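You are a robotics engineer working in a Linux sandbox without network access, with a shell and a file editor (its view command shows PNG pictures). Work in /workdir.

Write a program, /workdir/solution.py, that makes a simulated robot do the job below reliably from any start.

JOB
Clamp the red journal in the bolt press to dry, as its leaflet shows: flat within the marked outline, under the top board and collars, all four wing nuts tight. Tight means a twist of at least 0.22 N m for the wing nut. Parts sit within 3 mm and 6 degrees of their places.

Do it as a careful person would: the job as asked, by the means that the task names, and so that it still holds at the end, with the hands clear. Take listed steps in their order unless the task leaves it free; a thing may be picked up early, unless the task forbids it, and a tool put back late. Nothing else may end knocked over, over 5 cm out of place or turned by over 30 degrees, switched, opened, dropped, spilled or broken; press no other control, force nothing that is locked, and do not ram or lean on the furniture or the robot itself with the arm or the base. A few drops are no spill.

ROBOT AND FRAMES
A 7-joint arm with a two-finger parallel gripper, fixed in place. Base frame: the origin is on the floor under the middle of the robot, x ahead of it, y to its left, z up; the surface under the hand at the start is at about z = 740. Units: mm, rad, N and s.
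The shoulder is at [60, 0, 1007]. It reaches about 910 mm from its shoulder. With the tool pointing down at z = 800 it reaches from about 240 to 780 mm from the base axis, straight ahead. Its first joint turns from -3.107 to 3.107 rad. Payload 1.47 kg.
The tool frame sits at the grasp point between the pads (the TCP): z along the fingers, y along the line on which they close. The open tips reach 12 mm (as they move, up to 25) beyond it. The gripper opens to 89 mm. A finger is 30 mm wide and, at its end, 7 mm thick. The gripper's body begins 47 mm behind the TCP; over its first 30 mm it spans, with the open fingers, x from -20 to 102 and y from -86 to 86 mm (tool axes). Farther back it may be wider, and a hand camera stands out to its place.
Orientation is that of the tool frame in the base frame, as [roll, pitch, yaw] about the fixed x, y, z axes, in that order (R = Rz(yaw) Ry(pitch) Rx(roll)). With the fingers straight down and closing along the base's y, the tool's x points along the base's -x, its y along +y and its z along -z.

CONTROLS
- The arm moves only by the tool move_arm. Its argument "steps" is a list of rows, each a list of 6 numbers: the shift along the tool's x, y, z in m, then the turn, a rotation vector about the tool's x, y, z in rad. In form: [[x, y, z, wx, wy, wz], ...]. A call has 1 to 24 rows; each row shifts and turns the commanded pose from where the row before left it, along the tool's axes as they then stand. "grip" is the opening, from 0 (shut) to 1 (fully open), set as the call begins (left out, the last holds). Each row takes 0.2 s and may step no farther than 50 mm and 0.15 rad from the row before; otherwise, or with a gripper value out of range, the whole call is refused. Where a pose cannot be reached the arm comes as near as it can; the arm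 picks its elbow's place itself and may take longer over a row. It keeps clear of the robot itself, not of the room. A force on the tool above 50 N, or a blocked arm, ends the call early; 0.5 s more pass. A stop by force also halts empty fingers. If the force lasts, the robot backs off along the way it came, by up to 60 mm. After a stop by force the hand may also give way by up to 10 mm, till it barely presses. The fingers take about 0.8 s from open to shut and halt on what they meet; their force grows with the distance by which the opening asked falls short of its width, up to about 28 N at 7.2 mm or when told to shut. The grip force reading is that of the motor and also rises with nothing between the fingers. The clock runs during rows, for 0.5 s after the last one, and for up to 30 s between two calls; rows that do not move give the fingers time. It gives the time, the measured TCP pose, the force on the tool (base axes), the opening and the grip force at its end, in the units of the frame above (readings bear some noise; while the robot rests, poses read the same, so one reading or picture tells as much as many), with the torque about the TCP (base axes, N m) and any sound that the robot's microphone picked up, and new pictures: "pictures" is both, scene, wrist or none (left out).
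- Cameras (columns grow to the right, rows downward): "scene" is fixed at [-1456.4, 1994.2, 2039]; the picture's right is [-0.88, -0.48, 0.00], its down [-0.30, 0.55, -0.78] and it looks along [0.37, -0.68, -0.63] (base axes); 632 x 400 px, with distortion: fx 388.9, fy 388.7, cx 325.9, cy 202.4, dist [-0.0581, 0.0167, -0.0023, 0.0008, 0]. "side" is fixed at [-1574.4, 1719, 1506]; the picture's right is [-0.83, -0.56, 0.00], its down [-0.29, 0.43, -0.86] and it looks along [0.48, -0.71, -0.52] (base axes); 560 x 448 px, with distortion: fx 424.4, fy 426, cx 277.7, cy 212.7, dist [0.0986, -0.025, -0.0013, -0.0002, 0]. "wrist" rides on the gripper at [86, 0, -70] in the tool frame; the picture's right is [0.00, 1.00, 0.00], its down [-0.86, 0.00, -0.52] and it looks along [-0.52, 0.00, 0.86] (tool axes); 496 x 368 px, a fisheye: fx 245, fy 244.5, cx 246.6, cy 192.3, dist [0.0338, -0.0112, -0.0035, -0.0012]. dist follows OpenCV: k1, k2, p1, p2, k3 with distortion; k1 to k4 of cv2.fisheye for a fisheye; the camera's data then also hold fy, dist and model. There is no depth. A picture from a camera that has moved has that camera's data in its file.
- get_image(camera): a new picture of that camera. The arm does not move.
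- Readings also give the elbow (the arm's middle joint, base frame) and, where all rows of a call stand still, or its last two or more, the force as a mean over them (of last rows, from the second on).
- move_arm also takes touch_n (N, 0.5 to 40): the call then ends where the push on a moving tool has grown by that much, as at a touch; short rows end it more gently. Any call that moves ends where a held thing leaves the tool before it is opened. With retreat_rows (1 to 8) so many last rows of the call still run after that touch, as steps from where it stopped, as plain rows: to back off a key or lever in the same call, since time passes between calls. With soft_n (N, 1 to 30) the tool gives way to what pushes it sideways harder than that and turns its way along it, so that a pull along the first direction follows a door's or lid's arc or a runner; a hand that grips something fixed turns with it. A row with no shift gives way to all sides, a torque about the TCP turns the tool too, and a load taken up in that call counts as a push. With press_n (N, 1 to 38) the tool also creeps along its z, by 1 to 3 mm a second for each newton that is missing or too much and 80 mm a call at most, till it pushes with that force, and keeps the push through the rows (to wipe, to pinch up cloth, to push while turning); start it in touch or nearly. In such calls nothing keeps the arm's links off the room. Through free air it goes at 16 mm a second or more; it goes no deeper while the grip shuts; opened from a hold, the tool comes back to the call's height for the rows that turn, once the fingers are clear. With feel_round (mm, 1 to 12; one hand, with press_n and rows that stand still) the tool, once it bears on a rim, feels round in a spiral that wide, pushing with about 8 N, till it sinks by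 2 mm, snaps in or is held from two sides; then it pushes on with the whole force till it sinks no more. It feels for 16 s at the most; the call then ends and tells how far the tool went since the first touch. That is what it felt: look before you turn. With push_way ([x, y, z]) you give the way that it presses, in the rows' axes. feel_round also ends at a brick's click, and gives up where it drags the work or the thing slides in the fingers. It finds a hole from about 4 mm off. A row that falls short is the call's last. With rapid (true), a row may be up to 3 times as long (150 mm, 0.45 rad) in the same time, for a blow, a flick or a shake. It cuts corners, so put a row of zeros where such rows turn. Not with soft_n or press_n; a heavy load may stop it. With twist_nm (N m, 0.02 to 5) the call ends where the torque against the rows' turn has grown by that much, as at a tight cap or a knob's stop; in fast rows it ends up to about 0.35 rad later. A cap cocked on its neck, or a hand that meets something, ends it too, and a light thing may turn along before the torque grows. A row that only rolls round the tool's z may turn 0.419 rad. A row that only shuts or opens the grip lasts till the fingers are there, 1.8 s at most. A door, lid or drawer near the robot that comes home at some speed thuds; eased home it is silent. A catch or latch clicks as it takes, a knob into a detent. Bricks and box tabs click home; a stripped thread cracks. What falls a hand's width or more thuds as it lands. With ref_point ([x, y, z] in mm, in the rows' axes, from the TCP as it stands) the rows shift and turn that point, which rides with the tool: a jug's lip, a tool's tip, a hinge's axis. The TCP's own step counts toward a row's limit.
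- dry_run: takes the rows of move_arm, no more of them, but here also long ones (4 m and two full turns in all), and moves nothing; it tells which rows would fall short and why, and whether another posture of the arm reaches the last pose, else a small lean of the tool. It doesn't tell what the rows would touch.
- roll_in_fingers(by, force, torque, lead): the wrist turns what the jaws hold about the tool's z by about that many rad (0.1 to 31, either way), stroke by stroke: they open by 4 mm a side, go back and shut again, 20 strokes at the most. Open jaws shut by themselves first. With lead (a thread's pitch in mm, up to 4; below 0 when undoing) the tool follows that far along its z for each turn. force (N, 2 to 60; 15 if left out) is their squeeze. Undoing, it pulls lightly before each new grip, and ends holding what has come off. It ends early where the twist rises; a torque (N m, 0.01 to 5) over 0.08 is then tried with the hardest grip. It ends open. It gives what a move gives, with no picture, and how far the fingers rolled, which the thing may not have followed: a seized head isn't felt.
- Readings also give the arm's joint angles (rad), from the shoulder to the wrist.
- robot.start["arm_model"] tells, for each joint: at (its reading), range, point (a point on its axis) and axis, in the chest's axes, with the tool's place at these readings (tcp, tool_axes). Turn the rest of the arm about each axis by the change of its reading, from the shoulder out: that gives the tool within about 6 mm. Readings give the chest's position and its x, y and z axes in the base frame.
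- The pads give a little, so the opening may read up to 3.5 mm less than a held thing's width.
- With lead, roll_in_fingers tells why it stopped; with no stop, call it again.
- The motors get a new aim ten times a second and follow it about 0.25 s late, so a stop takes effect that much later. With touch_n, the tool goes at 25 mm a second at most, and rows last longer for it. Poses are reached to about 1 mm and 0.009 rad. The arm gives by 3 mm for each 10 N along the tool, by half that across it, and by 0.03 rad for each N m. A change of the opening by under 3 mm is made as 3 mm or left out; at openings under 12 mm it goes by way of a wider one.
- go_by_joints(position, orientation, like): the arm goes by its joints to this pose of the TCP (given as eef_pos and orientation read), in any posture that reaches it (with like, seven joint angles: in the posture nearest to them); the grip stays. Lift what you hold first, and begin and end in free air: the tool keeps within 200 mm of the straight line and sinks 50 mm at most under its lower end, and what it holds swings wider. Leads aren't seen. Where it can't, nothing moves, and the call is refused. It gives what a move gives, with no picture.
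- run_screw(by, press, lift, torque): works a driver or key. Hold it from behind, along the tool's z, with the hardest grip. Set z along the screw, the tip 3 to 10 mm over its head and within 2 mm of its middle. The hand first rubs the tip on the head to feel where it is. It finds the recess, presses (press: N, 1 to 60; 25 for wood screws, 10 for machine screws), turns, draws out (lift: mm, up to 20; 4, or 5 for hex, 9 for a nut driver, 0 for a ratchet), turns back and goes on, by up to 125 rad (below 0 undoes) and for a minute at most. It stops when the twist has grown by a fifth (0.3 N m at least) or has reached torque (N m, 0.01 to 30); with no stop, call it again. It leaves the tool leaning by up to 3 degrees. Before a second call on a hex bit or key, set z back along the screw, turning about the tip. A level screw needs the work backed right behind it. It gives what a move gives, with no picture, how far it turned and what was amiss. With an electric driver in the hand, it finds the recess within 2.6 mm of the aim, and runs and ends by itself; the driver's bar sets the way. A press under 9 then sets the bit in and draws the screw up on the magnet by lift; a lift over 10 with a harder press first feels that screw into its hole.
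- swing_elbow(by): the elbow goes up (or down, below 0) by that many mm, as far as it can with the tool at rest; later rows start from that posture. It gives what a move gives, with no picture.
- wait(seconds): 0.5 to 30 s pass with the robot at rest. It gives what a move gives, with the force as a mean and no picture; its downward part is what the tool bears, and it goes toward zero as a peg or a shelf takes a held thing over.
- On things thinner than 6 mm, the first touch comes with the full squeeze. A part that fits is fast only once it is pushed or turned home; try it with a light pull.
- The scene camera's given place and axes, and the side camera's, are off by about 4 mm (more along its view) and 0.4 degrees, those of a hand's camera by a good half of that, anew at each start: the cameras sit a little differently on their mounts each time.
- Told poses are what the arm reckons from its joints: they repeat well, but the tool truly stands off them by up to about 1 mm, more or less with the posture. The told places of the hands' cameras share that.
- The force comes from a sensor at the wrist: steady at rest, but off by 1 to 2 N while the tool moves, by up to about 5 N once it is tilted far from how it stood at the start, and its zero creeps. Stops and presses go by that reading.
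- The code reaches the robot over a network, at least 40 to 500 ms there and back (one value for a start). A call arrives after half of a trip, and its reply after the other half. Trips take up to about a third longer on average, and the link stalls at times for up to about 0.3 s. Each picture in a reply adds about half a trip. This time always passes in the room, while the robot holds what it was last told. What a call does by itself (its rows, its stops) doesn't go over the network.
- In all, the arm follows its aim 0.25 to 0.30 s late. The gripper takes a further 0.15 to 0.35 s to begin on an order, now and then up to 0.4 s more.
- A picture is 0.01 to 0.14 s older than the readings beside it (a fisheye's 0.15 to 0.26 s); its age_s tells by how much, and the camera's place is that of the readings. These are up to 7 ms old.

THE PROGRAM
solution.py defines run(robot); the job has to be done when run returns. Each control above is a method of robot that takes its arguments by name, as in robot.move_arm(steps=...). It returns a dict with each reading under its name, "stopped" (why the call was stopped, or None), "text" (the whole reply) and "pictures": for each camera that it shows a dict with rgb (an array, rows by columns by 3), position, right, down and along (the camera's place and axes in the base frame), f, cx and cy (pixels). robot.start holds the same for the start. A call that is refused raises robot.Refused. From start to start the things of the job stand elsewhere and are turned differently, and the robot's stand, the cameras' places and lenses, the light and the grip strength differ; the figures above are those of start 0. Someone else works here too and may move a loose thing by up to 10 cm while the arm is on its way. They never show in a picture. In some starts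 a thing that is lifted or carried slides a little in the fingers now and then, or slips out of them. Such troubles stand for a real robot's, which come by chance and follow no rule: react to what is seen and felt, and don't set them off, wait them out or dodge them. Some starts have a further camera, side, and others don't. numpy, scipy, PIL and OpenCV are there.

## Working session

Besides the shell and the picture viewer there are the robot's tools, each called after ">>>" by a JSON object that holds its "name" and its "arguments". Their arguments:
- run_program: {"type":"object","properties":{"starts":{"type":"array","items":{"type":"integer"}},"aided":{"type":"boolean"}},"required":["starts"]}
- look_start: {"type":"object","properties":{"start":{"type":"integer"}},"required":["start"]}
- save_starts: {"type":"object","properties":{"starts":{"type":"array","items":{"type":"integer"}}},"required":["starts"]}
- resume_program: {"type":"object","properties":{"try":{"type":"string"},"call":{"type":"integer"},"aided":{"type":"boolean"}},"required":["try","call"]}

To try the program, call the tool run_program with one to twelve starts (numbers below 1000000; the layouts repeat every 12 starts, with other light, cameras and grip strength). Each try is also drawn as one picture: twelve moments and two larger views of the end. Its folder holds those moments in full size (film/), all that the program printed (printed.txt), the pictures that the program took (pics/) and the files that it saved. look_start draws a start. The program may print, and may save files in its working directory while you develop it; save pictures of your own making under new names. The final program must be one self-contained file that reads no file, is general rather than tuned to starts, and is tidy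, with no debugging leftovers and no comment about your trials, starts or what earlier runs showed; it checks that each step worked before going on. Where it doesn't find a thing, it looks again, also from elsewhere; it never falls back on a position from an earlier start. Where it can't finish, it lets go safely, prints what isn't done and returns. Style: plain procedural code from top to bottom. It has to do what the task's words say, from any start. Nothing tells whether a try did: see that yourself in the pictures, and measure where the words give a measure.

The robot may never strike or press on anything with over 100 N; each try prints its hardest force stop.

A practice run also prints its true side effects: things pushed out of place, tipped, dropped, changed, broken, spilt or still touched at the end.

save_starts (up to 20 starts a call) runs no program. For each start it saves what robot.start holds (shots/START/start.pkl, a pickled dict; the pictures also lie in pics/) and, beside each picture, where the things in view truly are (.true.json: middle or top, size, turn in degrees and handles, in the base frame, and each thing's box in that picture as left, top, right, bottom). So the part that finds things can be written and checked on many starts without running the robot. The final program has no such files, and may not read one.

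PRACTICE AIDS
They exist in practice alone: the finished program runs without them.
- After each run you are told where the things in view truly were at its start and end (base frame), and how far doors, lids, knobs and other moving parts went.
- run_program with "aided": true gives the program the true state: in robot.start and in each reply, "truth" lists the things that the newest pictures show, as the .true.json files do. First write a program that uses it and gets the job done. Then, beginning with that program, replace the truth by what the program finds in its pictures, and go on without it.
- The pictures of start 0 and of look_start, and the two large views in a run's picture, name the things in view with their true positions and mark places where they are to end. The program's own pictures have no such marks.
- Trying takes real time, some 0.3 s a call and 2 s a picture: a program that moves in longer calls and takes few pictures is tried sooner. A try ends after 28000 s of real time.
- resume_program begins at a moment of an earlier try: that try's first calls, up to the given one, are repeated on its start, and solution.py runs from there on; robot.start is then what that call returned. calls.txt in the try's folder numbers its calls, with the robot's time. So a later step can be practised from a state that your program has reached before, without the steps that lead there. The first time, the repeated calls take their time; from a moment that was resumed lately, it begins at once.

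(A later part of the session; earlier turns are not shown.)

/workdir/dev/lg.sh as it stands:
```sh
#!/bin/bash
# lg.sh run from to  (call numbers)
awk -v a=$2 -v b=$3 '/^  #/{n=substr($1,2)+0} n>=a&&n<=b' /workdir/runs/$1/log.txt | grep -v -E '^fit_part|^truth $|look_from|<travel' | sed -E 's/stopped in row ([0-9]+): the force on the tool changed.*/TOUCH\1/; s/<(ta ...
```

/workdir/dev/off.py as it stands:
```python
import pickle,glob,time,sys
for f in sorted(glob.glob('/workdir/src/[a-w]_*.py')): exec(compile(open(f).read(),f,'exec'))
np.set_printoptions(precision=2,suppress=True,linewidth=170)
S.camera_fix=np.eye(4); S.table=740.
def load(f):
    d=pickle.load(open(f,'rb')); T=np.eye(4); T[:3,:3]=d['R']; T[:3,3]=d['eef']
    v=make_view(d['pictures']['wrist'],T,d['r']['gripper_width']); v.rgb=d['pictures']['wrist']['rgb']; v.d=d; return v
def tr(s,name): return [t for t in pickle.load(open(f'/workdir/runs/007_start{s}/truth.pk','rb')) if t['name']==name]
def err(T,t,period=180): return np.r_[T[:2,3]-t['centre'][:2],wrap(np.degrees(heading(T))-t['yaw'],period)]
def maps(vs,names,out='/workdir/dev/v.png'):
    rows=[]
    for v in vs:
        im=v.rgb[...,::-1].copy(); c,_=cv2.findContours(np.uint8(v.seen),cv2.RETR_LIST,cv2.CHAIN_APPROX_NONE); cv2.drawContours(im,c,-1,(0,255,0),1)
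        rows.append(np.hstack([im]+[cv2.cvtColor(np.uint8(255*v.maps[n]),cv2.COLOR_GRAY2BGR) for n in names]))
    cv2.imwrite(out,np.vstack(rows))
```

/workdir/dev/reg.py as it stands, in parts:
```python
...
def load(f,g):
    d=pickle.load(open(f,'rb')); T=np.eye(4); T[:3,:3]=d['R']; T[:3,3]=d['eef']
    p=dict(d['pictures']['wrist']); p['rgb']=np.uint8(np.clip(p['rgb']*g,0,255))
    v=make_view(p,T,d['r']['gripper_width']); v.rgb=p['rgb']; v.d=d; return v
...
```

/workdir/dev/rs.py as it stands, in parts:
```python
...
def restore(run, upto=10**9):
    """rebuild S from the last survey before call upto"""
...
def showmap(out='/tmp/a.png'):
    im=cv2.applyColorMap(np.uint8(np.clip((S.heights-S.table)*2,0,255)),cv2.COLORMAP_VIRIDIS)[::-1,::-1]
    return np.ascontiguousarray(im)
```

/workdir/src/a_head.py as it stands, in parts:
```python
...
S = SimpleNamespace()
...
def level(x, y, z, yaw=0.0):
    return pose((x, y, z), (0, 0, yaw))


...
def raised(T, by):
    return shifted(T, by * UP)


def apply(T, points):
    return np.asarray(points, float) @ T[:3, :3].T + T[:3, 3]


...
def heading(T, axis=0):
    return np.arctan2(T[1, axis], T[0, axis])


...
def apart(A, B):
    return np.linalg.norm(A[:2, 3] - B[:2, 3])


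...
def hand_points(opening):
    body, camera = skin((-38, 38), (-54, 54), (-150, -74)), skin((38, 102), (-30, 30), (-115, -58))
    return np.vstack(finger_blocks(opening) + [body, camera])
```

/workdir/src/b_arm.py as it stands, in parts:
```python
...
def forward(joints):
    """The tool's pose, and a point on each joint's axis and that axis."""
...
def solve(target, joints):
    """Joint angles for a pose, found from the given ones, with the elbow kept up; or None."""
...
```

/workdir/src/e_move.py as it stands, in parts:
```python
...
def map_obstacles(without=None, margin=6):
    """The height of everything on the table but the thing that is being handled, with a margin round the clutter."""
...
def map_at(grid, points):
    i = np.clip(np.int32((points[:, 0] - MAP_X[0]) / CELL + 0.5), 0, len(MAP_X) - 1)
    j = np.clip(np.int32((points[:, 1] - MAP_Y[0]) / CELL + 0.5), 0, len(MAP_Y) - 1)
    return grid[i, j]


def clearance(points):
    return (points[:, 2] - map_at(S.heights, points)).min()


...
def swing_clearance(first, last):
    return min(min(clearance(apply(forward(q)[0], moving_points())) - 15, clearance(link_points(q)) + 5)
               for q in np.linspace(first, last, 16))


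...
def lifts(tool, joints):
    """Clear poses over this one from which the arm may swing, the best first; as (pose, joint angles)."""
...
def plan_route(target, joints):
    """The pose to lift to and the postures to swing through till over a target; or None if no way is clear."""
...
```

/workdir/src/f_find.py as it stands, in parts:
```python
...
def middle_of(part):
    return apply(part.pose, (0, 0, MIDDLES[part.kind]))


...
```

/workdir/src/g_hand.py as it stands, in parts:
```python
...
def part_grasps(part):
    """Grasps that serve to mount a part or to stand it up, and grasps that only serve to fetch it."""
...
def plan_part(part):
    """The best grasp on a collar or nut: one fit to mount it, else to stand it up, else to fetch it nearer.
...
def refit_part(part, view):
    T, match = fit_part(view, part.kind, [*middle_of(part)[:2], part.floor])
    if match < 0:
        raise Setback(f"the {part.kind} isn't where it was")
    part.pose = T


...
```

```bash
cd /workdir && dev/lg.sh 024_start132 310 352 220 | grep -v survey | head -50; echo ......; dev/lg.sh 024_start143 850 890 220 | grep -v survey | cut -c1-200| head -40
```

```text
  #310 561.4 go_by_joints<swing_to<<genexpr> n0  [670.0, 136.4, 931.8] y117.4 F[-0.6, -0.6, 0.4] Tz0.0 w56.4/0 q[ 0.2   0.57  0.03  1.36 -0.02  1.22 -1.82] 
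  #312 564.0 look<look<hover_over n1  [670.1, 136.4, 821.1] y117.4 F[-0.4, -0.4, 0.5] Tz0.0 w56.4/0  
truth nut [594.0, 180.0, 748.0] 38 t90 | nut [673.0, 128.0, 748.0] -153 t90 | nut [691.0, 226.0, 748.0] -135 t90
plan_part  -> <669.7 136.2 765.9 y116.9 z-1.00> o57 stand up
  #313 565.9 settle_at<pick_up n3  [670.6, 136.6, 795.6] y116.9 F[-0.2, -0.1, 0.3] Tz0.0 w56.4/0  
  #314 567.1 settle_at<pick_up n2  [669.2, 136.0, 795.7] y116.9 F[-0.5, -0.3, 0.3] Tz0.0 w56.4/0  
  #315 569.5 feel_to<pick_up n8 (touch_n=4) [670.4, 136.6, 766.4] y116.9 F[-0.2, -0.3, 0.4] Tz0.01 w56.4/0  
  #316 571.8 feel_to<pick_up n8 (touch_n=3) [669.7, 136.0, 761.8] y116.9 F[-0.8, -0.3, 1.0] Tz0.01 w56.4/1  TOUCH8
  #317 573.2 feel_to<pick_up n5 (touch_n=3) [669.9, 135.9, 761.8] y116.9 F[-0.6, -0.6, 0.7] Tz0.01 w56.4/0  TOUCH4
  #318 574.4 settle_at<pick_up n2  [669.7, 137.0, 764.3] y116.9 F[-0.6, -0.2, 0.2] Tz0.0 w56.4/0  
  #319 575.6 settle_at<pick_up n2  [669.5, 136.0, 764.2] y116.9 F[-0.6, -0.1, 0.2] Tz0.0 w56.4/0  
  #320 577.2 shut<pick_up n1 (grip=0.34) [669.5, 136.0, 764.3] y116.9 F[-0.4, -0.3, 0.3] Tz0.0 w40.0/22  
  #321 578.7 move_to<pick_up n4  [669.3, 135.9, 809.7] y116.9 F[-0.3, -0.3, 0.1] Tz-0.01 w40.0/22  
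  #323 582.9 go_by_joints<swing_to<<genexpr> n0  [602.1, 48.1, 890.7] y109.2 F[-1.0, -7.6, -2.4] Tz-0.14 w30.4/0 q[-0.07  0.42  0.05  1.71  0.3   1.17 -2.08] the held thing left the tool; the commanded pose is now the me
stand_up SETBACK the nut slipped in the fingers
start_nut SETBACK the nut slipped in the fingers
work SETBACK the nut slipped in the fingers
  #324 584.5 shut<free_hand n1 (grip=0.00) [603.4, 56.2, 893.6] y110.5 F[-0.9, -0.2, -0.1] Tz-0.04 w0.0/19  
  #325 585.7 move_to<free_hand n2  [602.9, 56.2, 938.6] y110.5 F[-0.8, -0.4, -0.2] Tz-0.05 w0.0/19  
free_hand () -> None
  #327 590.5 go_by_joints<swing_to<<genexpr> n0  [381.2, 109.2, 1035.8] y0.1 F[-0.3, -0.7, 0.4] Tz0.03 w0.0/19 q[ 0.35 -0.72  0.04  2.54 -0.11  1.04  0.42] 
truth nut [467.0, 41.0, 748.0] -82 t90
  #329 593.5 go_by_joints<swing_to<<genexpr> n0  [383.5, 372.4, 1036.2] y17.1 F[-0.2, -0.5, 0.3] Tz0.01 w0.0/19 q[ 0.87 -0.14  0.05  2.07 -0.2   0.97  0.72] 
  #331 597.1 go_by_joints<swing_to<<genexpr> n0  [641.4, 378.3, 1026.3] y17.1 F[-0.1, -1.0, 0.3] Tz0.06 w0.0/19 q[ 0.61  0.41  0.    1.51 -0.21  0.75  0.43] 
  #334 602.4 go_by_joints<swing_to<<genexpr> n0  [640.8, 110.1, 1025.9] y0.3 F[-0.3, -0.7, 0.3] Tz0.05 w0.0/19 q[ 0.35  0.06 -0.14  1.99 -0.15  0.61  0.31] 
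truth nut [594.0, 180.0, 748.0] 38 t90
  #337 607.1 go_by_joints<swing_to<<genexpr> n0  [622.2, -178.0, 1026.3] y-18.4 F[-0.2, -0.4, 0.5] Tz0.02 w0.0/19 q[-0.31  0.05  0.01  2.01 -0.    0.59  0.02] 
truth collar [652.0, -113.0, 820.0] 75 t0
  #339 610.1 go_by_joints<swing_to<<genexpr> n0  [383.3, -172.5, 1036.2] y-18.5 F[-0.2, 0.0, 0.4] Tz0.0 w0.0/19 q[-0.49 -0.63 -0.03  2.49  0.04  0.97 -0.21] 
truth collar [468.0, -150.0, 820.0] 42 t0
find  -> <554.0 -82.0 773.4 y11.5 z1.00>
  #341 616.6 go_by_joints<swing_to<<genexpr> n0  [549.0, -145.2, 937.1] y84.4 F[-0.6, -0.3, 0.1] Tz-0.02 w0.0/19 q[-0.39  0.21 -0.    1.86  0.27  1.15 -1.98] 
truth press [550.0, -85.0, 790.0] 11 t0 | journal [550.0, -84.0, 786.0] -169 t0 | board [550.0, -85.0, 820.0] 11 t0 | collar [652.0, -113.0, 820.0] 75 t0 | collar [468.0, -150.0, 820.0] 42 t0
bolts <554.0 -82.0 773.4 y10.7 z1.00> -> (<552.4 -84.8 773.4 y11.3 z1.00>, 0.84)
bolts <552.4 -84.8 773.4 y11.3 z1.00> -> (<552.4 -84.8 773.4 y11.3 z1.00>, 0.84)
find_parts  -> (nut<590.2 188.1 747.8 y38.8 z0.00>, nut<480.4 42.3 747.9 y-81.4 z0.00>, nut<700.5 217.7 753.2 y-135.9 z-0.52>, nut<543.1 176.8 747.9 y-63.0 z0.00>)
  #344 624.0 move_to<free_hand<check_press n2  [547.9, -145.4, 968.8] y84.4 F[-0.3, -0.1, -0.2] Tz0.0 w0.0/18  
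free_hand () -> None
  #345 625.0 open_to<check_press n1 (grip=0.00) [548.2, -145.2, 968.6] y84.4 F[-0.4, 0.0, -0.2] Tz-0.01 w0.0/19  
truth press [550.0, -85.0, 790.0] 11 t0 | journal [550.0, -84.0, 786.0] -169 t0 | board [550.0, -85.0, 820.0] 11 t0 | collar [468.0, -150.0, 820.0] 42 t0
bolts <553.4 -80.8 773.4 y10.5 z1.00> -> (<552.2 -84.4 773.4 y11.2 z1.00>, 0.85)
bolts <552.2 -84.4 773.4 y11.2 z1.00> -> (<552.3 -84.4 773.4 y11.2 z1.00>, 0.85)
plan_part  -> <458.7 39.0 765.9 y-171.4 z-1.00> o49 stand up
  #348 629.6 open_to<hover_over n1 (grip=0.55) [547.0, -148.8, 923.2] y83.9 F[-0.3, -0.1, -0.2] Tz-0.01 w48.8/0  
start_nut SETBACK no clear way there
work SETBACK no clear way there
  #349 631.2 move_to<free_hand n2  [546.7, -148.7, 967.2] y83.9 F[-0.4, -0.2, -0.4] Tz-0.01 w48.8/0  
free_hand () -> None
  #351 635.9 go_by_joints<swing_to<<genexpr> n0  [371.3, -110.3, 1036.1] y0.0 F[-0.2, -0.6, 0.4] Tz0.03 w0.0/18 q[-0.43 -0.75  0.01  2.56  0.14  1.06 -0.47] 
truth collar [468.0, -150.0, 820.0] 42 t0 | collar [449.0, -56.0, 820.0] 87 t0
......
  #850 1677.8 settle_at<pick_up n2  [496.4, -173.6, 883.9] y-69.8 F[0.6, 1.3, 0.0] Tz0.01 w21.6/0   hardest press of base, trunk or arm so far: 46 N stops so far: 2
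  #851 1679.2 settle_at<pick_up n2  [496.0, -173.3, 882.5] y-69.3 F[0.8, 1.3, 0.1] Tz0.02 w21.6/0   hardest press of base, trunk or arm so far: 46 N stops so far: 2
  #852 1681.6 feel_to<pick_up n8 (touch_n=4) [496.1, -173.9, 853.1] y-69.3 F[0.5, 1.4, 0.2] Tz0.01 w21.6/0   hardest press of base, trunk or arm so far: 46 N stops so far: 2
  #853 1682.9 settle_at<pick_up n2  [496.2, -174.0, 853.5] y-69.3 F[0.5, 1.3, 0.0] Tz0.01 w21.6/0   hardest press of base, trunk or arm so far: 46 N stops so far: 2
  #854 1684.4 shut<pick_up n1 (grip=0.00) [495.3, -173.2, 853.5] y-69.3 F[0.5, 1.3, -0.1] Tz0.01 w4.0/22   hardest press of base, trunk or arm so far: 46 N stops so far: 2
  #855 1686.1 move_to<pick_up n4  [495.7, -173.9, 898.1] y-69.3 F[0.7, 1.4, -0.4] Tz0.01 w4.0/22   hardest press of base, trunk or arm so far: 46 N stops so far: 2
  #857 1691.3 go_by_joints<swing_to<<genexpr> n0  [493.8, -75.4, 949.5] y80.0 F[0.7, 1.2, -0.4] Tz0.01 w4.0/22 q[-0.19 -0.07  0.02  2.17  0.    1.04 -1.57]  hardest press of base, trunk or arm so far:
  #859 1693.5 look<look<check_bolt n1  [493.2, -76.2, 918.7] y79.9 F[0.6, 1.3, -0.3] Tz0.01 w4.0/22   hardest press of base, trunk or arm so far: 46 N stops so far: 2
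nuts {0: (57.6, 67, [0.0, 0.0])}
truth press [540.0, -170.0, 790.0] -90 t0 | journal [540.0, -169.0, 786.0] 90 t180 | board [539.0, -171.0, 820.0] -90 t0 | collar [492.0, -76.0, 820.0] -103 t0 | collar [588.0, -77.0, 820.0] 169 t0 | 
bolts <541.1 -170.4 772.8 y-90.2 z1.00> -> (<540.8 -169.3 772.8 y-90.2 z1.00>, 0.88)
check_bolt (1) -> [-0.29  1.08  0.  ]
  #860 1695.2 settle_at<slip_over_bolts<mount n3  [492.8, -75.8, 884.7] y79.9 F[0.7, 1.1, -0.1] Tz0.01 w4.0/22   hardest press of base, trunk or arm so far: 46 N stops so far: 2
  #861 1696.5 settle_at<slip_over_bolts<mount n2  [493.6, -74.9, 886.0] y80.4 F[0.5, 1.2, -0.3] Tz0.02 w4.0/22   hardest press of base, trunk or arm so far: 46 N stops so far: 2
  #862 1698.8 feel_to<slip_over_bolts<mount n9 (touch_n=4) [493.5, -74.8, 877.8] y80.4 F[0.8, 1.3, -0.2] Tz0.01 w4.0/22  TOUCH7
  #863 1700.5 feel_to<slip_over_bolts<mount n4 (touch_n=4) [492.7, -74.6, 872.7] y80.5 F[-1.6, 2.4, 1.7] Tz0.01 w4.0/22  TOUCH4
  #864 1701.9 feel_to<slip_over_bolts<mount n2 (touch_n=4) [492.7, -74.6, 872.7] y80.5 F[-1.9, 2.7, 1.7] Tz0.02 w4.0/22  TOUCH2
slip_over_bolts  -> True
mount (1, 6) -> [493.25 -75.74 837.84]
  #865 1707.2 roll<start_nut n22 (press_n=5) [492.7, -75.9, 872.1] y-99.7 F[-5.7, 4.6, 2.9] Tz0.06 w4.0/22   hardest press of base, trunk or arm so far: 46 N stops so far: 2
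  #866 1709.1 feel_to<start_nut n11 (touch_n=4) [492.7, -75.9, 872.1] y-99.6 F[0.2, 1.5, -0.1] Tz0.02 w4.0/22  TOUCH5
  #867 1710.2 move_to<start_nut n1  [492.7, -75.9, 872.1] y-99.6 F[0.4, 1.3, 0.0] Tz0.02 w4.0/23   hardest press of base, trunk or arm so far: 46 N stops so far: 2
  #868 1712.3 open_to<start_nut n1 (grip=0.58) [492.6, -75.9, 872.1] y-99.6 F[0.7, 1.1, 0.0] Tz0.02 w52.0/0   hardest press of base, trunk or arm so far: 46 N stops so far: 2
start_nut (1) -> None
  #869 1713.6 move_to<free_hand<check_press n2  [492.4, -75.9, 916.7] y-99.6 F[0.7, 1.0, 0.0] Tz0.02 w52.0/0   hardest press of base, trunk or arm so far: 46 N stops so far: 2
free_hand () -> None
  #870 1715.5 open_to<check_press n1 (grip=0.00) [492.6, -76.1, 917.4] y-99.6 F[0.6, 1.0, 0.0] Tz0.02 w0.0/19   hardest press of base, trunk or arm so far: 46 N stops so far: 2
  #872 1719.6 go_by_joints<swing_to<<genexpr> n0  [478.9, -151.6, 937.1] y-17.1 F[0.6, 1.2, -0.2] Tz-0.04 w0.0/19 q[-0.34 -0.2  -0.01  2.43  0.01  0.67 -0.06]  hardest press of base, trunk or arm so f
nuts {0: (57.6, 67, [0.0, 0.0]), 1: (58.6, 80, [-0.5, -0.1])}
truth press [540.0, -170.0, 790.0] -90 t0 | journal [540.0, -169.0, 786.0] 90 t180 | board [539.0, -171.0, 820.0] -90 t0 | collar [492.0, -76.0, 820.0] -103 t0 | nut [492.0, -76.0, 844.0] 80 t0
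bolts <543.1 -172.4 772.8 y-91.0 z1.00> -> (<541.6 -170.9 772.8 y-90.3 z1.00>, 0.79)
bolts <541.6 -170.9 772.8 y-90.3 z1.00> -> (<541.5 -171.0 772.8 y-90.2 z1.00>, 0.79)
plan_part  -> <368.5 -268.9 765.3 y-42.4 z-1.00> o57 stand up
  #875 1724.2 open_to<hover_over n1 (grip=0.64) [478.7, -152.5, 922.8] y-17.8 F[0.6, 0.9, -0.1] Tz-0.03 w56.4/0   hardest press of base, trunk or arm so far: 46 N stops so far: 2
  #877 1727.6 look<look<hover_over n1  [368.8, -269.3, 820.5] y-42.1 F[0.7, 1.2, -0.1] Tz0.01 w56.4/0   hardest press of base, trunk or arm so far: 46 N stops so far: 2
nuts {0: (57.6, 67, [0.0, 0.0]), 1: (58.6, 85, [0.0, 0.0])}
truth nut [360.0, -261.0, 748.0] 48 t122
plan_part  -> <367.8 -268.9 765.3 y-42.2 z-1.00> o57 stand up
  #878 1729.5 settle_at<pick_up n3  [367.8, -268.7, 795.3] y-42.6 F[0.6, 1.2, 0.0] Tz0.02 w56.4/0   hardest press of base, trunk or arm so far: 46 N stops so far: 2
  #879 1730.8 settle_at<pick_up n2  [367.8, -268.7, 795.5] y-42.1 F[0.7, 1.3, 0.2] Tz0.02 w56.4/0   hardest press of base, trunk or arm so far: 46 N stops so far: 2
```

```bash
cd /workdir && dev/lg.sh 024_start141 312 402 200 | grep -v -E 'survey|^bolts' | head -60; grep -E "^fit_part" runs/024_start141/log.txt | tail -5
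```

```text
  #312 578.8 mount<put_collar_on n3  [520.8, -7.2, 929.6] y-0.7 F[-0.5, 0.3, -0.1] Tz0.01 w44.8/0  
put_collar_on SETBACK TEST drop
work SETBACK TEST drop
  #313 580.0 move_to<free_hand n2  [521.1, -7.4, 974.9] y-0.7 F[-0.3, 0.2, -0.4] Tz0.01 w44.8/0  
free_hand () -> None
  #315 583.6 go_by_joints<swing_to<<genexpr> n0  [360.4, -1.3, 1036.4] y-0.1 F[-0.1, 0.0, 0.0] Tz-0.01 w0.0/14 q[-0.01 -0.9   0.    2.64  0.    1.1  -0.  ] 
truth nut [431.0, 79.0, 748.0] -138 t90
  #317 587.5 go_by_joints<swing_to<<genexpr> n0  [363.4, 260.3, 1037.8] y17.1 F[-0.1, 0.3, -0.5] Tz-0.01 w0.0/15 q[ 0.75 -0.48  0.02  2.38 -0.15  0.98  0.54] 
  #319 592.1 go_by_joints<swing_to<<genexpr> n0  [621.5, 266.8, 1027.1] y17.5 F[0.0, 0.0, -0.2] Tz0.0 w0.0/14 q[ 0.45  0.15  0.01  1.87 -0.13  0.63  0.24] 
  #321 596.4 go_by_joints<swing_to<<genexpr> n0  [620.0, 0.4, 1027.4] y0.0 F[-0.2, 0.1, -0.2] Tz0.0 w0.0/15 q[ 0.19 -0.05 -0.18  2.12 -0.01  0.57  0.01] 
truth collar [629.0, -22.0, 820.0] 41 t0
  #324 601.4 go_by_joints<swing_to<<genexpr> n0  [602.0, -288.8, 1027.2] y-18.6 F[0.1, 0.1, 0.0] Tz-0.02 w0.0/14 q[-0.48  0.13 -0.03  1.9   0.16  0.63 -0.29] 
  #326 604.3 go_by_joints<swing_to<<genexpr> n0  [362.9, -282.5, 1037.4] y-18.6 F[-0.2, -0.3, -0.1] Tz0.02 w0.0/15 q[-0.78 -0.43 -0.04  2.34  0.16  0.96 -0.56] 
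find  -> <546.0 -86.0 774.4 y9.9 z1.00>
  #328 611.1 go_by_joints<swing_to<<genexpr> n0  [516.3, -29.1, 938.4] y-62.9 F[0.1, -0.3, -0.3] Tz0.01 w0.0/15 q[-0.04 -0.08  0.07  2.26 -0.29  0.87  1.3 ] 
truth press [545.0, -87.0, 790.0] 11 t0 | journal [546.0, -86.0, 786.0] -169 t0 | board [544.0, -87.0, 820.0] -169 t0 | collar [537.0, 6.0, 751.0] 8 t90
find_parts  -> (nut<794.3 130.8 748.8 y86.0 z0.00>, nut<440.2 72.6 748.8 y-137.1 z0.00>, nut<522.9 243.7 748.8 y-31.3 z0.00>, nut<507.2 153.0 748.8 y-112.8 z0.00>, collar<544.5 6.1 752.4 y-105.0 z0.00
plan_part SETBACK no clear way to grasp the collar
  #331 618.9 open_to<drag_clear n1 (grip=0.00) [515.0, -29.5, 924.0] y-62.9 F[0.0, 0.2, 0.0] Tz0.0 w0.0/14  
  #333 622.5 go_by_joints<swing_to<<genexpr> n0  [474.5, 5.9, 938.1] y1.0 F[0.0, 0.1, -0.2] Tz0.0 w0.0/14 q[ 0.02 -0.31 -0.01  2.53 -0.    0.68  0.  ] 
truth collar [537.0, 6.0, 751.0] 8 t90 | nut [431.0, 79.0, 748.0] -138 t90
drag_clear SETBACK no clear way to reach it
put_collar_on SETBACK no clear way to reach it
work SETBACK no clear way to reach it
  #336 626.7 move_to<free_hand n2  [474.2, 5.6, 877.8] y1.0 F[-0.1, -0.1, 0.0] Tz0.0 w0.0/15  
free_hand () -> None
  #339 630.4 go_by_joints<swing_to<<genexpr> n0  [380.6, 109.2, 1037.2] y0.2 F[-0.1, -0.1, 0.1] Tz0.01 w0.0/15 q[ 0.36 -0.72  0.03  2.54 -0.11  1.04  0.43] 
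truth nut [431.0, 79.0, 748.0] -138 t90
  #341 634.1 go_by_joints<swing_to<<genexpr> n0  [384.0, 369.7, 1037.1] y17.1 F[0.0, 0.1, 0.1] Tz0.0 w0.0/15 q[ 0.87 -0.15  0.04  2.08 -0.2   0.97  0.71] 
  #344 639.6 go_by_joints<swing_to<<genexpr> n0  [640.7, 378.2, 1027.4] y17.3 F[0.0, 0.0, -0.4] Tz0.0 w0.0/15 q[ 0.61  0.41  0.    1.51 -0.22  0.75  0.44] 
  #347 645.0 go_by_joints<swing_to<<genexpr> n0  [640.1, 109.6, 1027.2] y-0.1 F[-0.5, 0.2, -0.1] Tz-0.02 w0.0/15 q[ 0.34  0.05 -0.14  2.   -0.16  0.61  0.32] 
  #349 648.9 go_by_joints<swing_to<<genexpr> n0  [622.1, -177.6, 1027.3] y-18.1 F[0.0, 0.3, -0.2] Tz-0.02 w0.0/15 q[-0.27  0.04 -0.04  2.01 -0.01  0.59  0.02] 
truth collar [647.0, -115.0, 820.0] 11 t0
  #351 651.9 go_by_joints<swing_to<<genexpr> n0  [382.6, -172.6, 1037.4] y-18.5 F[-0.1, 0.2, -0.2] Tz-0.01 w0.0/14 q[-0.49 -0.63 -0.03  2.49  0.05  0.98 -0.21] 
truth collar [462.0, -151.0, 820.0] -21 t0
find  -> <546.0 -84.0 774.4 y9.9 z1.00>
  #353 658.5 go_by_joints<swing_to<<genexpr> n0  [539.0, -147.7, 937.8] y82.7 F[-0.3, 0.2, 0.1] Tz-0.01 w0.0/15 q[-0.41  0.18  0.02  1.91  0.26  1.14 -1.96] 
truth press [545.0, -87.0, 790.0] 11 t0 | journal [546.0, -86.0, 786.0] -169 t0 | board [544.0, -87.0, 820.0] -169 t0 | collar [462.0, -151.0, 820.0] -21 t0
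find_parts  -> (nut<438.5 68.8 748.9 y-143.7 z0.00>, nut<795.6 130.8 748.8 y88.2 z0.00>, nut<521.8 242.2 748.8 y-27.9 z0.00>, nut<507.8 152.0 748.8 y-113.1 z0.00>, collar<537.2 12.5 752.4 y4.8 z0.00>)
plan_part SETBACK no clear way to grasp the collar
  #356 666.1 open_to<drag_clear n1 (grip=0.00) [538.7, -148.0, 924.9] y82.6 F[-0.2, 0.3, -0.1] Tz-0.01 w0.0/14  
  #358 670.4 go_by_joints<swing_to<<genexpr> n0  [473.1, 4.1, 937.8] y0.9 F[0.0, 0.0, -0.3] Tz0.0 w0.0/14 q[-0.   -0.32  0.01  2.53  0.01  0.68 -0.01] 
truth collar [537.0, 6.0, 751.0] 8 t90 | nut [431.0, 79.0, 748.0] -138 t90
drag_clear SETBACK no clear way to reach it
put_collar_on SETBACK no clear way to reach it
work SETBACK no clear way to reach it
  #361 674.5 move_to<free_hand n2  [474.2, 5.2, 878.4] y0.9 F[-0.1, 0.3, -0.5] Tz-0.02 w0.0/15  
free_hand () -> None
  #364 678.3 go_by_joints<swing_to<<genexpr> n0  [370.4, -111.5, 1037.8] y0.0 F[-0.1, 0.0, 0.0] Tz0.0 w0.0/15 q[-0.43 -0.76  0.01  2.56  0.15  1.06 -0.48] 
truth collar [462.0, -151.0, 820.0] -21 t0
  #366 681.6 go_by_joints<swing_to<<genexpr> n0  [373.6, 151.9, 1037.2] y17.2 F[-0.1, -0.1, -0.1] Tz0.01 w0.0/15 q[ 0.45 -0.69  0.03  2.53 -0.04  1.01  0.19] 
truth nut [431.0, 79.0, 748.0] -138 t90
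  #368 684.8 go_by_joints<swing_to<<genexpr> n0  [632.5, 157.1, 1026.6] y17.2 F[-0.4, -0.1, -0.1] Tz0.0 w0.0/15 q[ 0.29  0.06 -0.02  2.    0.04  0.59 -0.06] 
  #370 687.6 go_by_joints<swing_to<<genexpr> n0  [629.5, -112.4, 1027.1] y-0.1 F[-0.1, 0.2, 0.1] Tz-0.02 w0.0/15 q[ 0.02  0.02 -0.24  2.03  0.19  0.61 -0.35] 
truth press [545.0, -87.0, 790.0] 11 t0 | journal [546.0, -86.0, 786.0] -169 t0 | board [544.0, -87.0, 820.0] -169 t0 | collar [647.0, -115.0, 820.0] 11 t0 | collar [629.0, -22.0, 820.0] 41 t0
  #373 691.9 go_by_joints<swing_to<<genexpr> n0  [611.9, -399.4, 1027.6] y-18.5 F[-0.3, -0.1, 0.1] Tz0.02 w0.0/14 q[-0.66  0.37 -0.01  1.57  0.24  0.75 -0.48] 
  #375 695.5 go_by_joints<swing_to<<genexpr> n0  [373.9, -392.6, 1037.4] y-18.4 F[-0.2, 0.0, 0.1] Tz0.0 w0.0/15 q[-0.81 -0.11 -0.14  2.04  0.19  0.98 -0.73] 
find  -> <546.0 -86.0 774.4 y11.5 z1.00>
  #377 702.7 go_by_joints<swing_to<<genexpr> n0  [560.2, -148.0, 938.0] y101.5 F[-0.2, -0.1, 0.0] Tz0.0 w0.0/15 q[-0.43  0.3   0.06  1.73  0.2   1.25 -2.22] 
truth press [545.0, -87.0, 790.0] 11 t0 | journal [546.0, -86.0, 786.0] -169 t0 | board [544.0, -87.0, 820.0] -169 t0 | collar [647.0, -115.0, 820.0] 11 t0 | collar [462.0, -151.0, 820.0] -21 t0
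fit_part (collar, [ 806.   -642.    740.44]) -> (<803.7 -646.2 752.4 y125.0 z0.00>, -0.49) cpu0.0
fit_part (collar, [ 806.   -642.    740.44]) -> (<838.3 -668.7 752.4 y-24.0 z0.00>, -0.27) cpu0.0
fit_part (collar, [844.   244.   740.44]) -> (<836.5 252.2 752.4 y23.0 z0.00>, -0.52) cpu0.0
fit_part (collar, [844.   244.   740.44]) -> (<840.4 245.0 752.4 y104.0 z0.00>, -0.37) cpu0.0
fit_part (collar) -> (<539.7 0.1 752.4 y-168.6 z0.00>, 0.06) cpu0.0
```

```bash
cd /workdir && cat > dev/t43.py <<'EOF'
exec(open('/workdir/dev/rs.py').read())
restore('024_start141',334)
S.tool=forward(S.arm.home)[0]; S.joints=S.arm.home.copy(); S.held=None; S.opening=0
print(S.press,S.rest)
p=[p for p in S.loose if p.kind=='collar'][0]
v=load('/workdir/runs/024_start141/'+sorted(f for f in __import__('os').listdir('/workdir/runs/024_start141') if f.startswith('v033'))[-1])
refit_part(p,v); print(p.pose, middle_of(p))
map_obstacles(p)
im=showmap()[::-1,::-1].copy(); i,j=int((537-160)/2),int((6+700)/2)
a=cv2.resize(im[i-70:i+70,j-70:j+70][::-1,::-1],None,fx=3,fy=3,interpolation=0)
cv2.imwrite('/tmp/a.png',np.hstack([a[:368],v.rgb[...,::-1]]))
best,oth=part_grasps(p)
r=sorted([(min(clearance(apply(t,hand_points(w))) for w in (wd,max(22,wd+8))),wd,np.degrees(heading(t)),t[2,2],t[:3,3]) for c,t,wd in best+oth],key=lambda x:-x[0])
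for x in r[:6]: print(x)
for c,t,wd in oth:
    if t[2,2]<-0.999 and wd==24:
        P=apply(t,hand_points(32)); cl=P[:,2]-map_at(S.heights,P); k=cl.argmin(); print(np.degrees(heading(t)).round(),t[:3,3],cl[k].round(1),P[k],hand_points(32)[k])
EOF
python dev/t43.py
```

```text
[[  0.99  -0.17   0.   546.  ]
 [  0.17   0.99   0.   -86.  ]
 [  0.     0.     1.   774.44]
 [  0.     0.     0.     1.  ]] [[  1.    -0.05   0.   568.  ]
 [  0.05   1.     0.    66.  ]
 [  0.     0.     1.   748.  ]
 [  0.     0.     0.     1.  ]]
[[  0.98  -0.     0.19 537.68]
 [  0.19   0.    -0.98  11.87]
 [  0.     1.     0.   752.44]
 [  0.     0.     0.     1.  ]] [538.84   5.99 752.45]
(np.float64(-19.0), 24, np.float64(-78.89888725989628), np.float64(-1.0), array([538.84,   5.99, 768.06]))
(np.float64(-19.0), 24, np.float64(101.10111274010372), np.float64(-1.0), array([538.84,   5.99, 768.06]))
(np.float64(-24.915580827841723), 24, np.float64(-78.89888725989627), np.float64(-0.5403023058681398), array([536.67,  17.05, 768.9 ]))
(np.float64(-32.117833569608024), 24, np.float64(101.10111274010372), np.float64(-0.955336489125606), array([538.55,   7.44, 771.35]))
(np.float64(-37.44987938886402), 24, np.float64(89.64195683748726), np.float64(-0.955336489125606), array([538.84,   7.47, 771.35]))
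(np.float64(-37.55865478515625), 24, np.float64(101.10111274010372), np.float64(-1.0), array([536.91,  15.8 , 768.06]))
-79.0 [538.84   5.99 768.06] -18.6 [513.57 -19.35 795.81] [ 20.    29.67 -27.75]
-90.0 [538.84   5.99 768.06] -60.6 [569.74  -9.21 753.81] [ 15.   -31.    14.25]
-67.0 [538.84   5.99 768.06] -71.6 [522.43 -17.07 742.81] [15.   24.   25.25]
101.0 [538.84   5.99 768.06] -18.6 [513.57 -19.35 795.81] [-20.   -29.67 -27.75]
90.0 [538.84   5.99 768.06] -60.6 [569.74  -9.21 753.81] [-15.    31.    14.25]
113.0 [538.84   5.99 768.06] -71.6 [522.43 -17.07 742.81] [-15.   -24.    25.25]
-79.0 [540.76  -3.83 768.06] -71.6 [527.95 -21.63 742.81] [15.   16.   25.25]
-90.0 [538.77  -4.01 768.06] -71.6 [522.68 -18.91 742.81] [15.   16.   25.25]
-67.0 [542.67  -3.25 768.06] -71.6 [531.35 -17.7  742.81] [ 9.   16.   25.25]
101.0 [536.91  15.8  768.06] -37.2 [550.88  27.71 742.81] [ 9.   16.   25.25]
90.0 [538.9   15.99 768.06] -37.2 [554.99  30.89 742.81] [15.   16.   25.25]
113.0 [535.    15.22 768.06] -37.2 [556.01  27.2  742.81] [ 3.   24.   25.25]
-79.0 [536.91  15.8  768.06] -37.2 [518.32  27.44 742.81] [-15.    16.    25.25]
-90.0 [538.9   15.99 768.06] -37.2 [522.99  31.09 742.81] [-15.    16.    25.25]
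-67.0 [535.    15.22 768.06] -37.2 [544.02  35.21 742.81] [-15.   -16.    25.25]
101.0 [540.76  -3.83 768.06] -71.6 [559.35 -15.46 742.81] [-15.    16.    25.25]
90.0 [538.77  -4.01 768.06] -71.6 [554.68 -19.11 742.81] [-15.    16.    25.25]
113.0 [542.67  -3.25 768.06] -71.6 [533.65 -23.24 742.81] [-15.   -16.    25.25]
```

View /tmp/a.png

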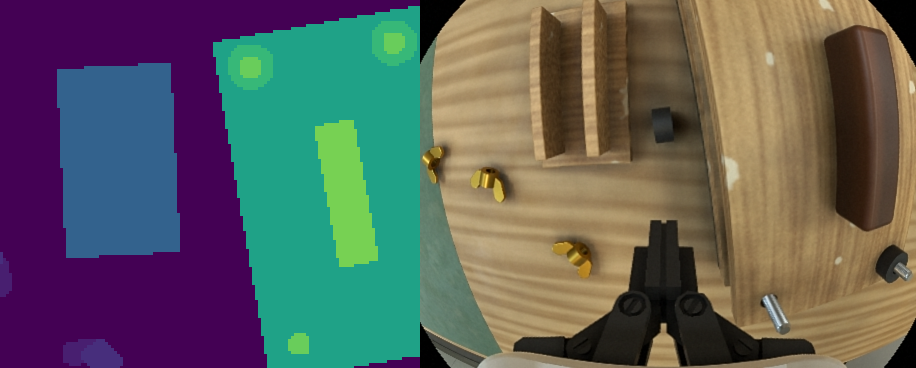

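```bash
cd /workdir && cat > dev/t44.py <<'EOF'
exec(open('/workdir/dev/rs.py').read())
restore('024_start132',347)
S.joints=np.array([-0.39,0.21,-0.,1.86,0.27,1.15,-1.98]); S.tool=forward(S.joints)[0]; S.tool[:3,3]=[547.0, -148.8, 923.2]; S.joints=solve(S.tool,S.joints); S.held=None; S.opening=0
p=min(S.loose,key=lambda p:apart(p.pose,level(480,42,0)))
r=plan_part(p); print(r); t=raised(r.tool,55)
for o in (0,49):
  for wo in (p,None):
    map_obstacles(wo); S.opening=o
    print(o,wo is None,plan_route(t,r.joints))
    for (s,f),(e,l) in product(lifts(S.tool,S.joints),lifts(t,r.joints)): print('   ',s[:3,3],e[:3,3],swing_clearance(f,l),swing_clearance(f,S.arm.home),swing_clearance(S.arm.home,l),l); break
EOF
python dev/t44.py
```

```text
namespace(tool=array([[ -0.98,  -0.18,  -0.  , 459.41],
       [ -0.18,   0.98,   0.  ,  38.61],
       [  0.  ,   0.  ,  -1.  , 765.93],
       [  0.  ,   0.  ,   0.  ,   1.  ]]), joints=array([-0.15,  0.47,  0.33,  1.88,  2.93, -0.82,  0.11]), width=41, opening=49, purpose='stand up')
0 False (array([[   0.1 ,    0.99,    0.03,  547.  ],
       [   0.96,   -0.1 ,    0.25, -148.8 ],
       [   0.25,    0.01,   -0.97,  937.44],
       [   0.  ,    0.  ,    0.  ,    1.  ]]), [array([-0.  , -0.3 , -0.  ,  2.05, -0.  ,  1.39, -0.  ]), array([-0.15,  0.47,  0.33,  1.88,  2.93, -0.82,  0.11])])
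    [ 547.   -148.8   937.44] [459.41  38.61 820.93] -26.342697201664578 80.99978344874773 5.215594516286956 [-0.15  0.47  0.33  1.88  2.93 -0.82  0.11]
0 True (array([[   0.1 ,    0.99,    0.03,  547.  ],
       [   0.96,   -0.1 ,    0.25, -148.8 ],
       [   0.25,    0.01,   -0.97,  937.44],
       [   0.  ,    0.  ,    0.  ,    1.  ]]), [array([-0.  , -0.3 , -0.  ,  2.05, -0.  ,  1.39, -0.  ]), array([-0.15,  0.47,  0.33,  1.88,  2.93, -0.82,  0.11])])
    [ 547.   -148.8   937.44] [459.41  38.61 820.93] -26.342697201664578 80.99978344874773 5.215594516286956 [-0.15  0.47  0.33  1.88  2.93 -0.82  0.11]
49 False None
    [ 547.   -148.8   936.23] [459.41  38.61 820.93] -39.39999389013133 80.31490830375071 -15.405118411507942 [-0.15  0.47  0.33  1.88  2.93 -0.82  0.11]
49 True None
    [ 547.   -148.8   936.23] [459.41  38.61 820.93] -39.39999389013133 80.31490830375071 -15.405118411507942 [-0.15  0.47  0.33  1.88  2.93 -0.82  0.11]
```

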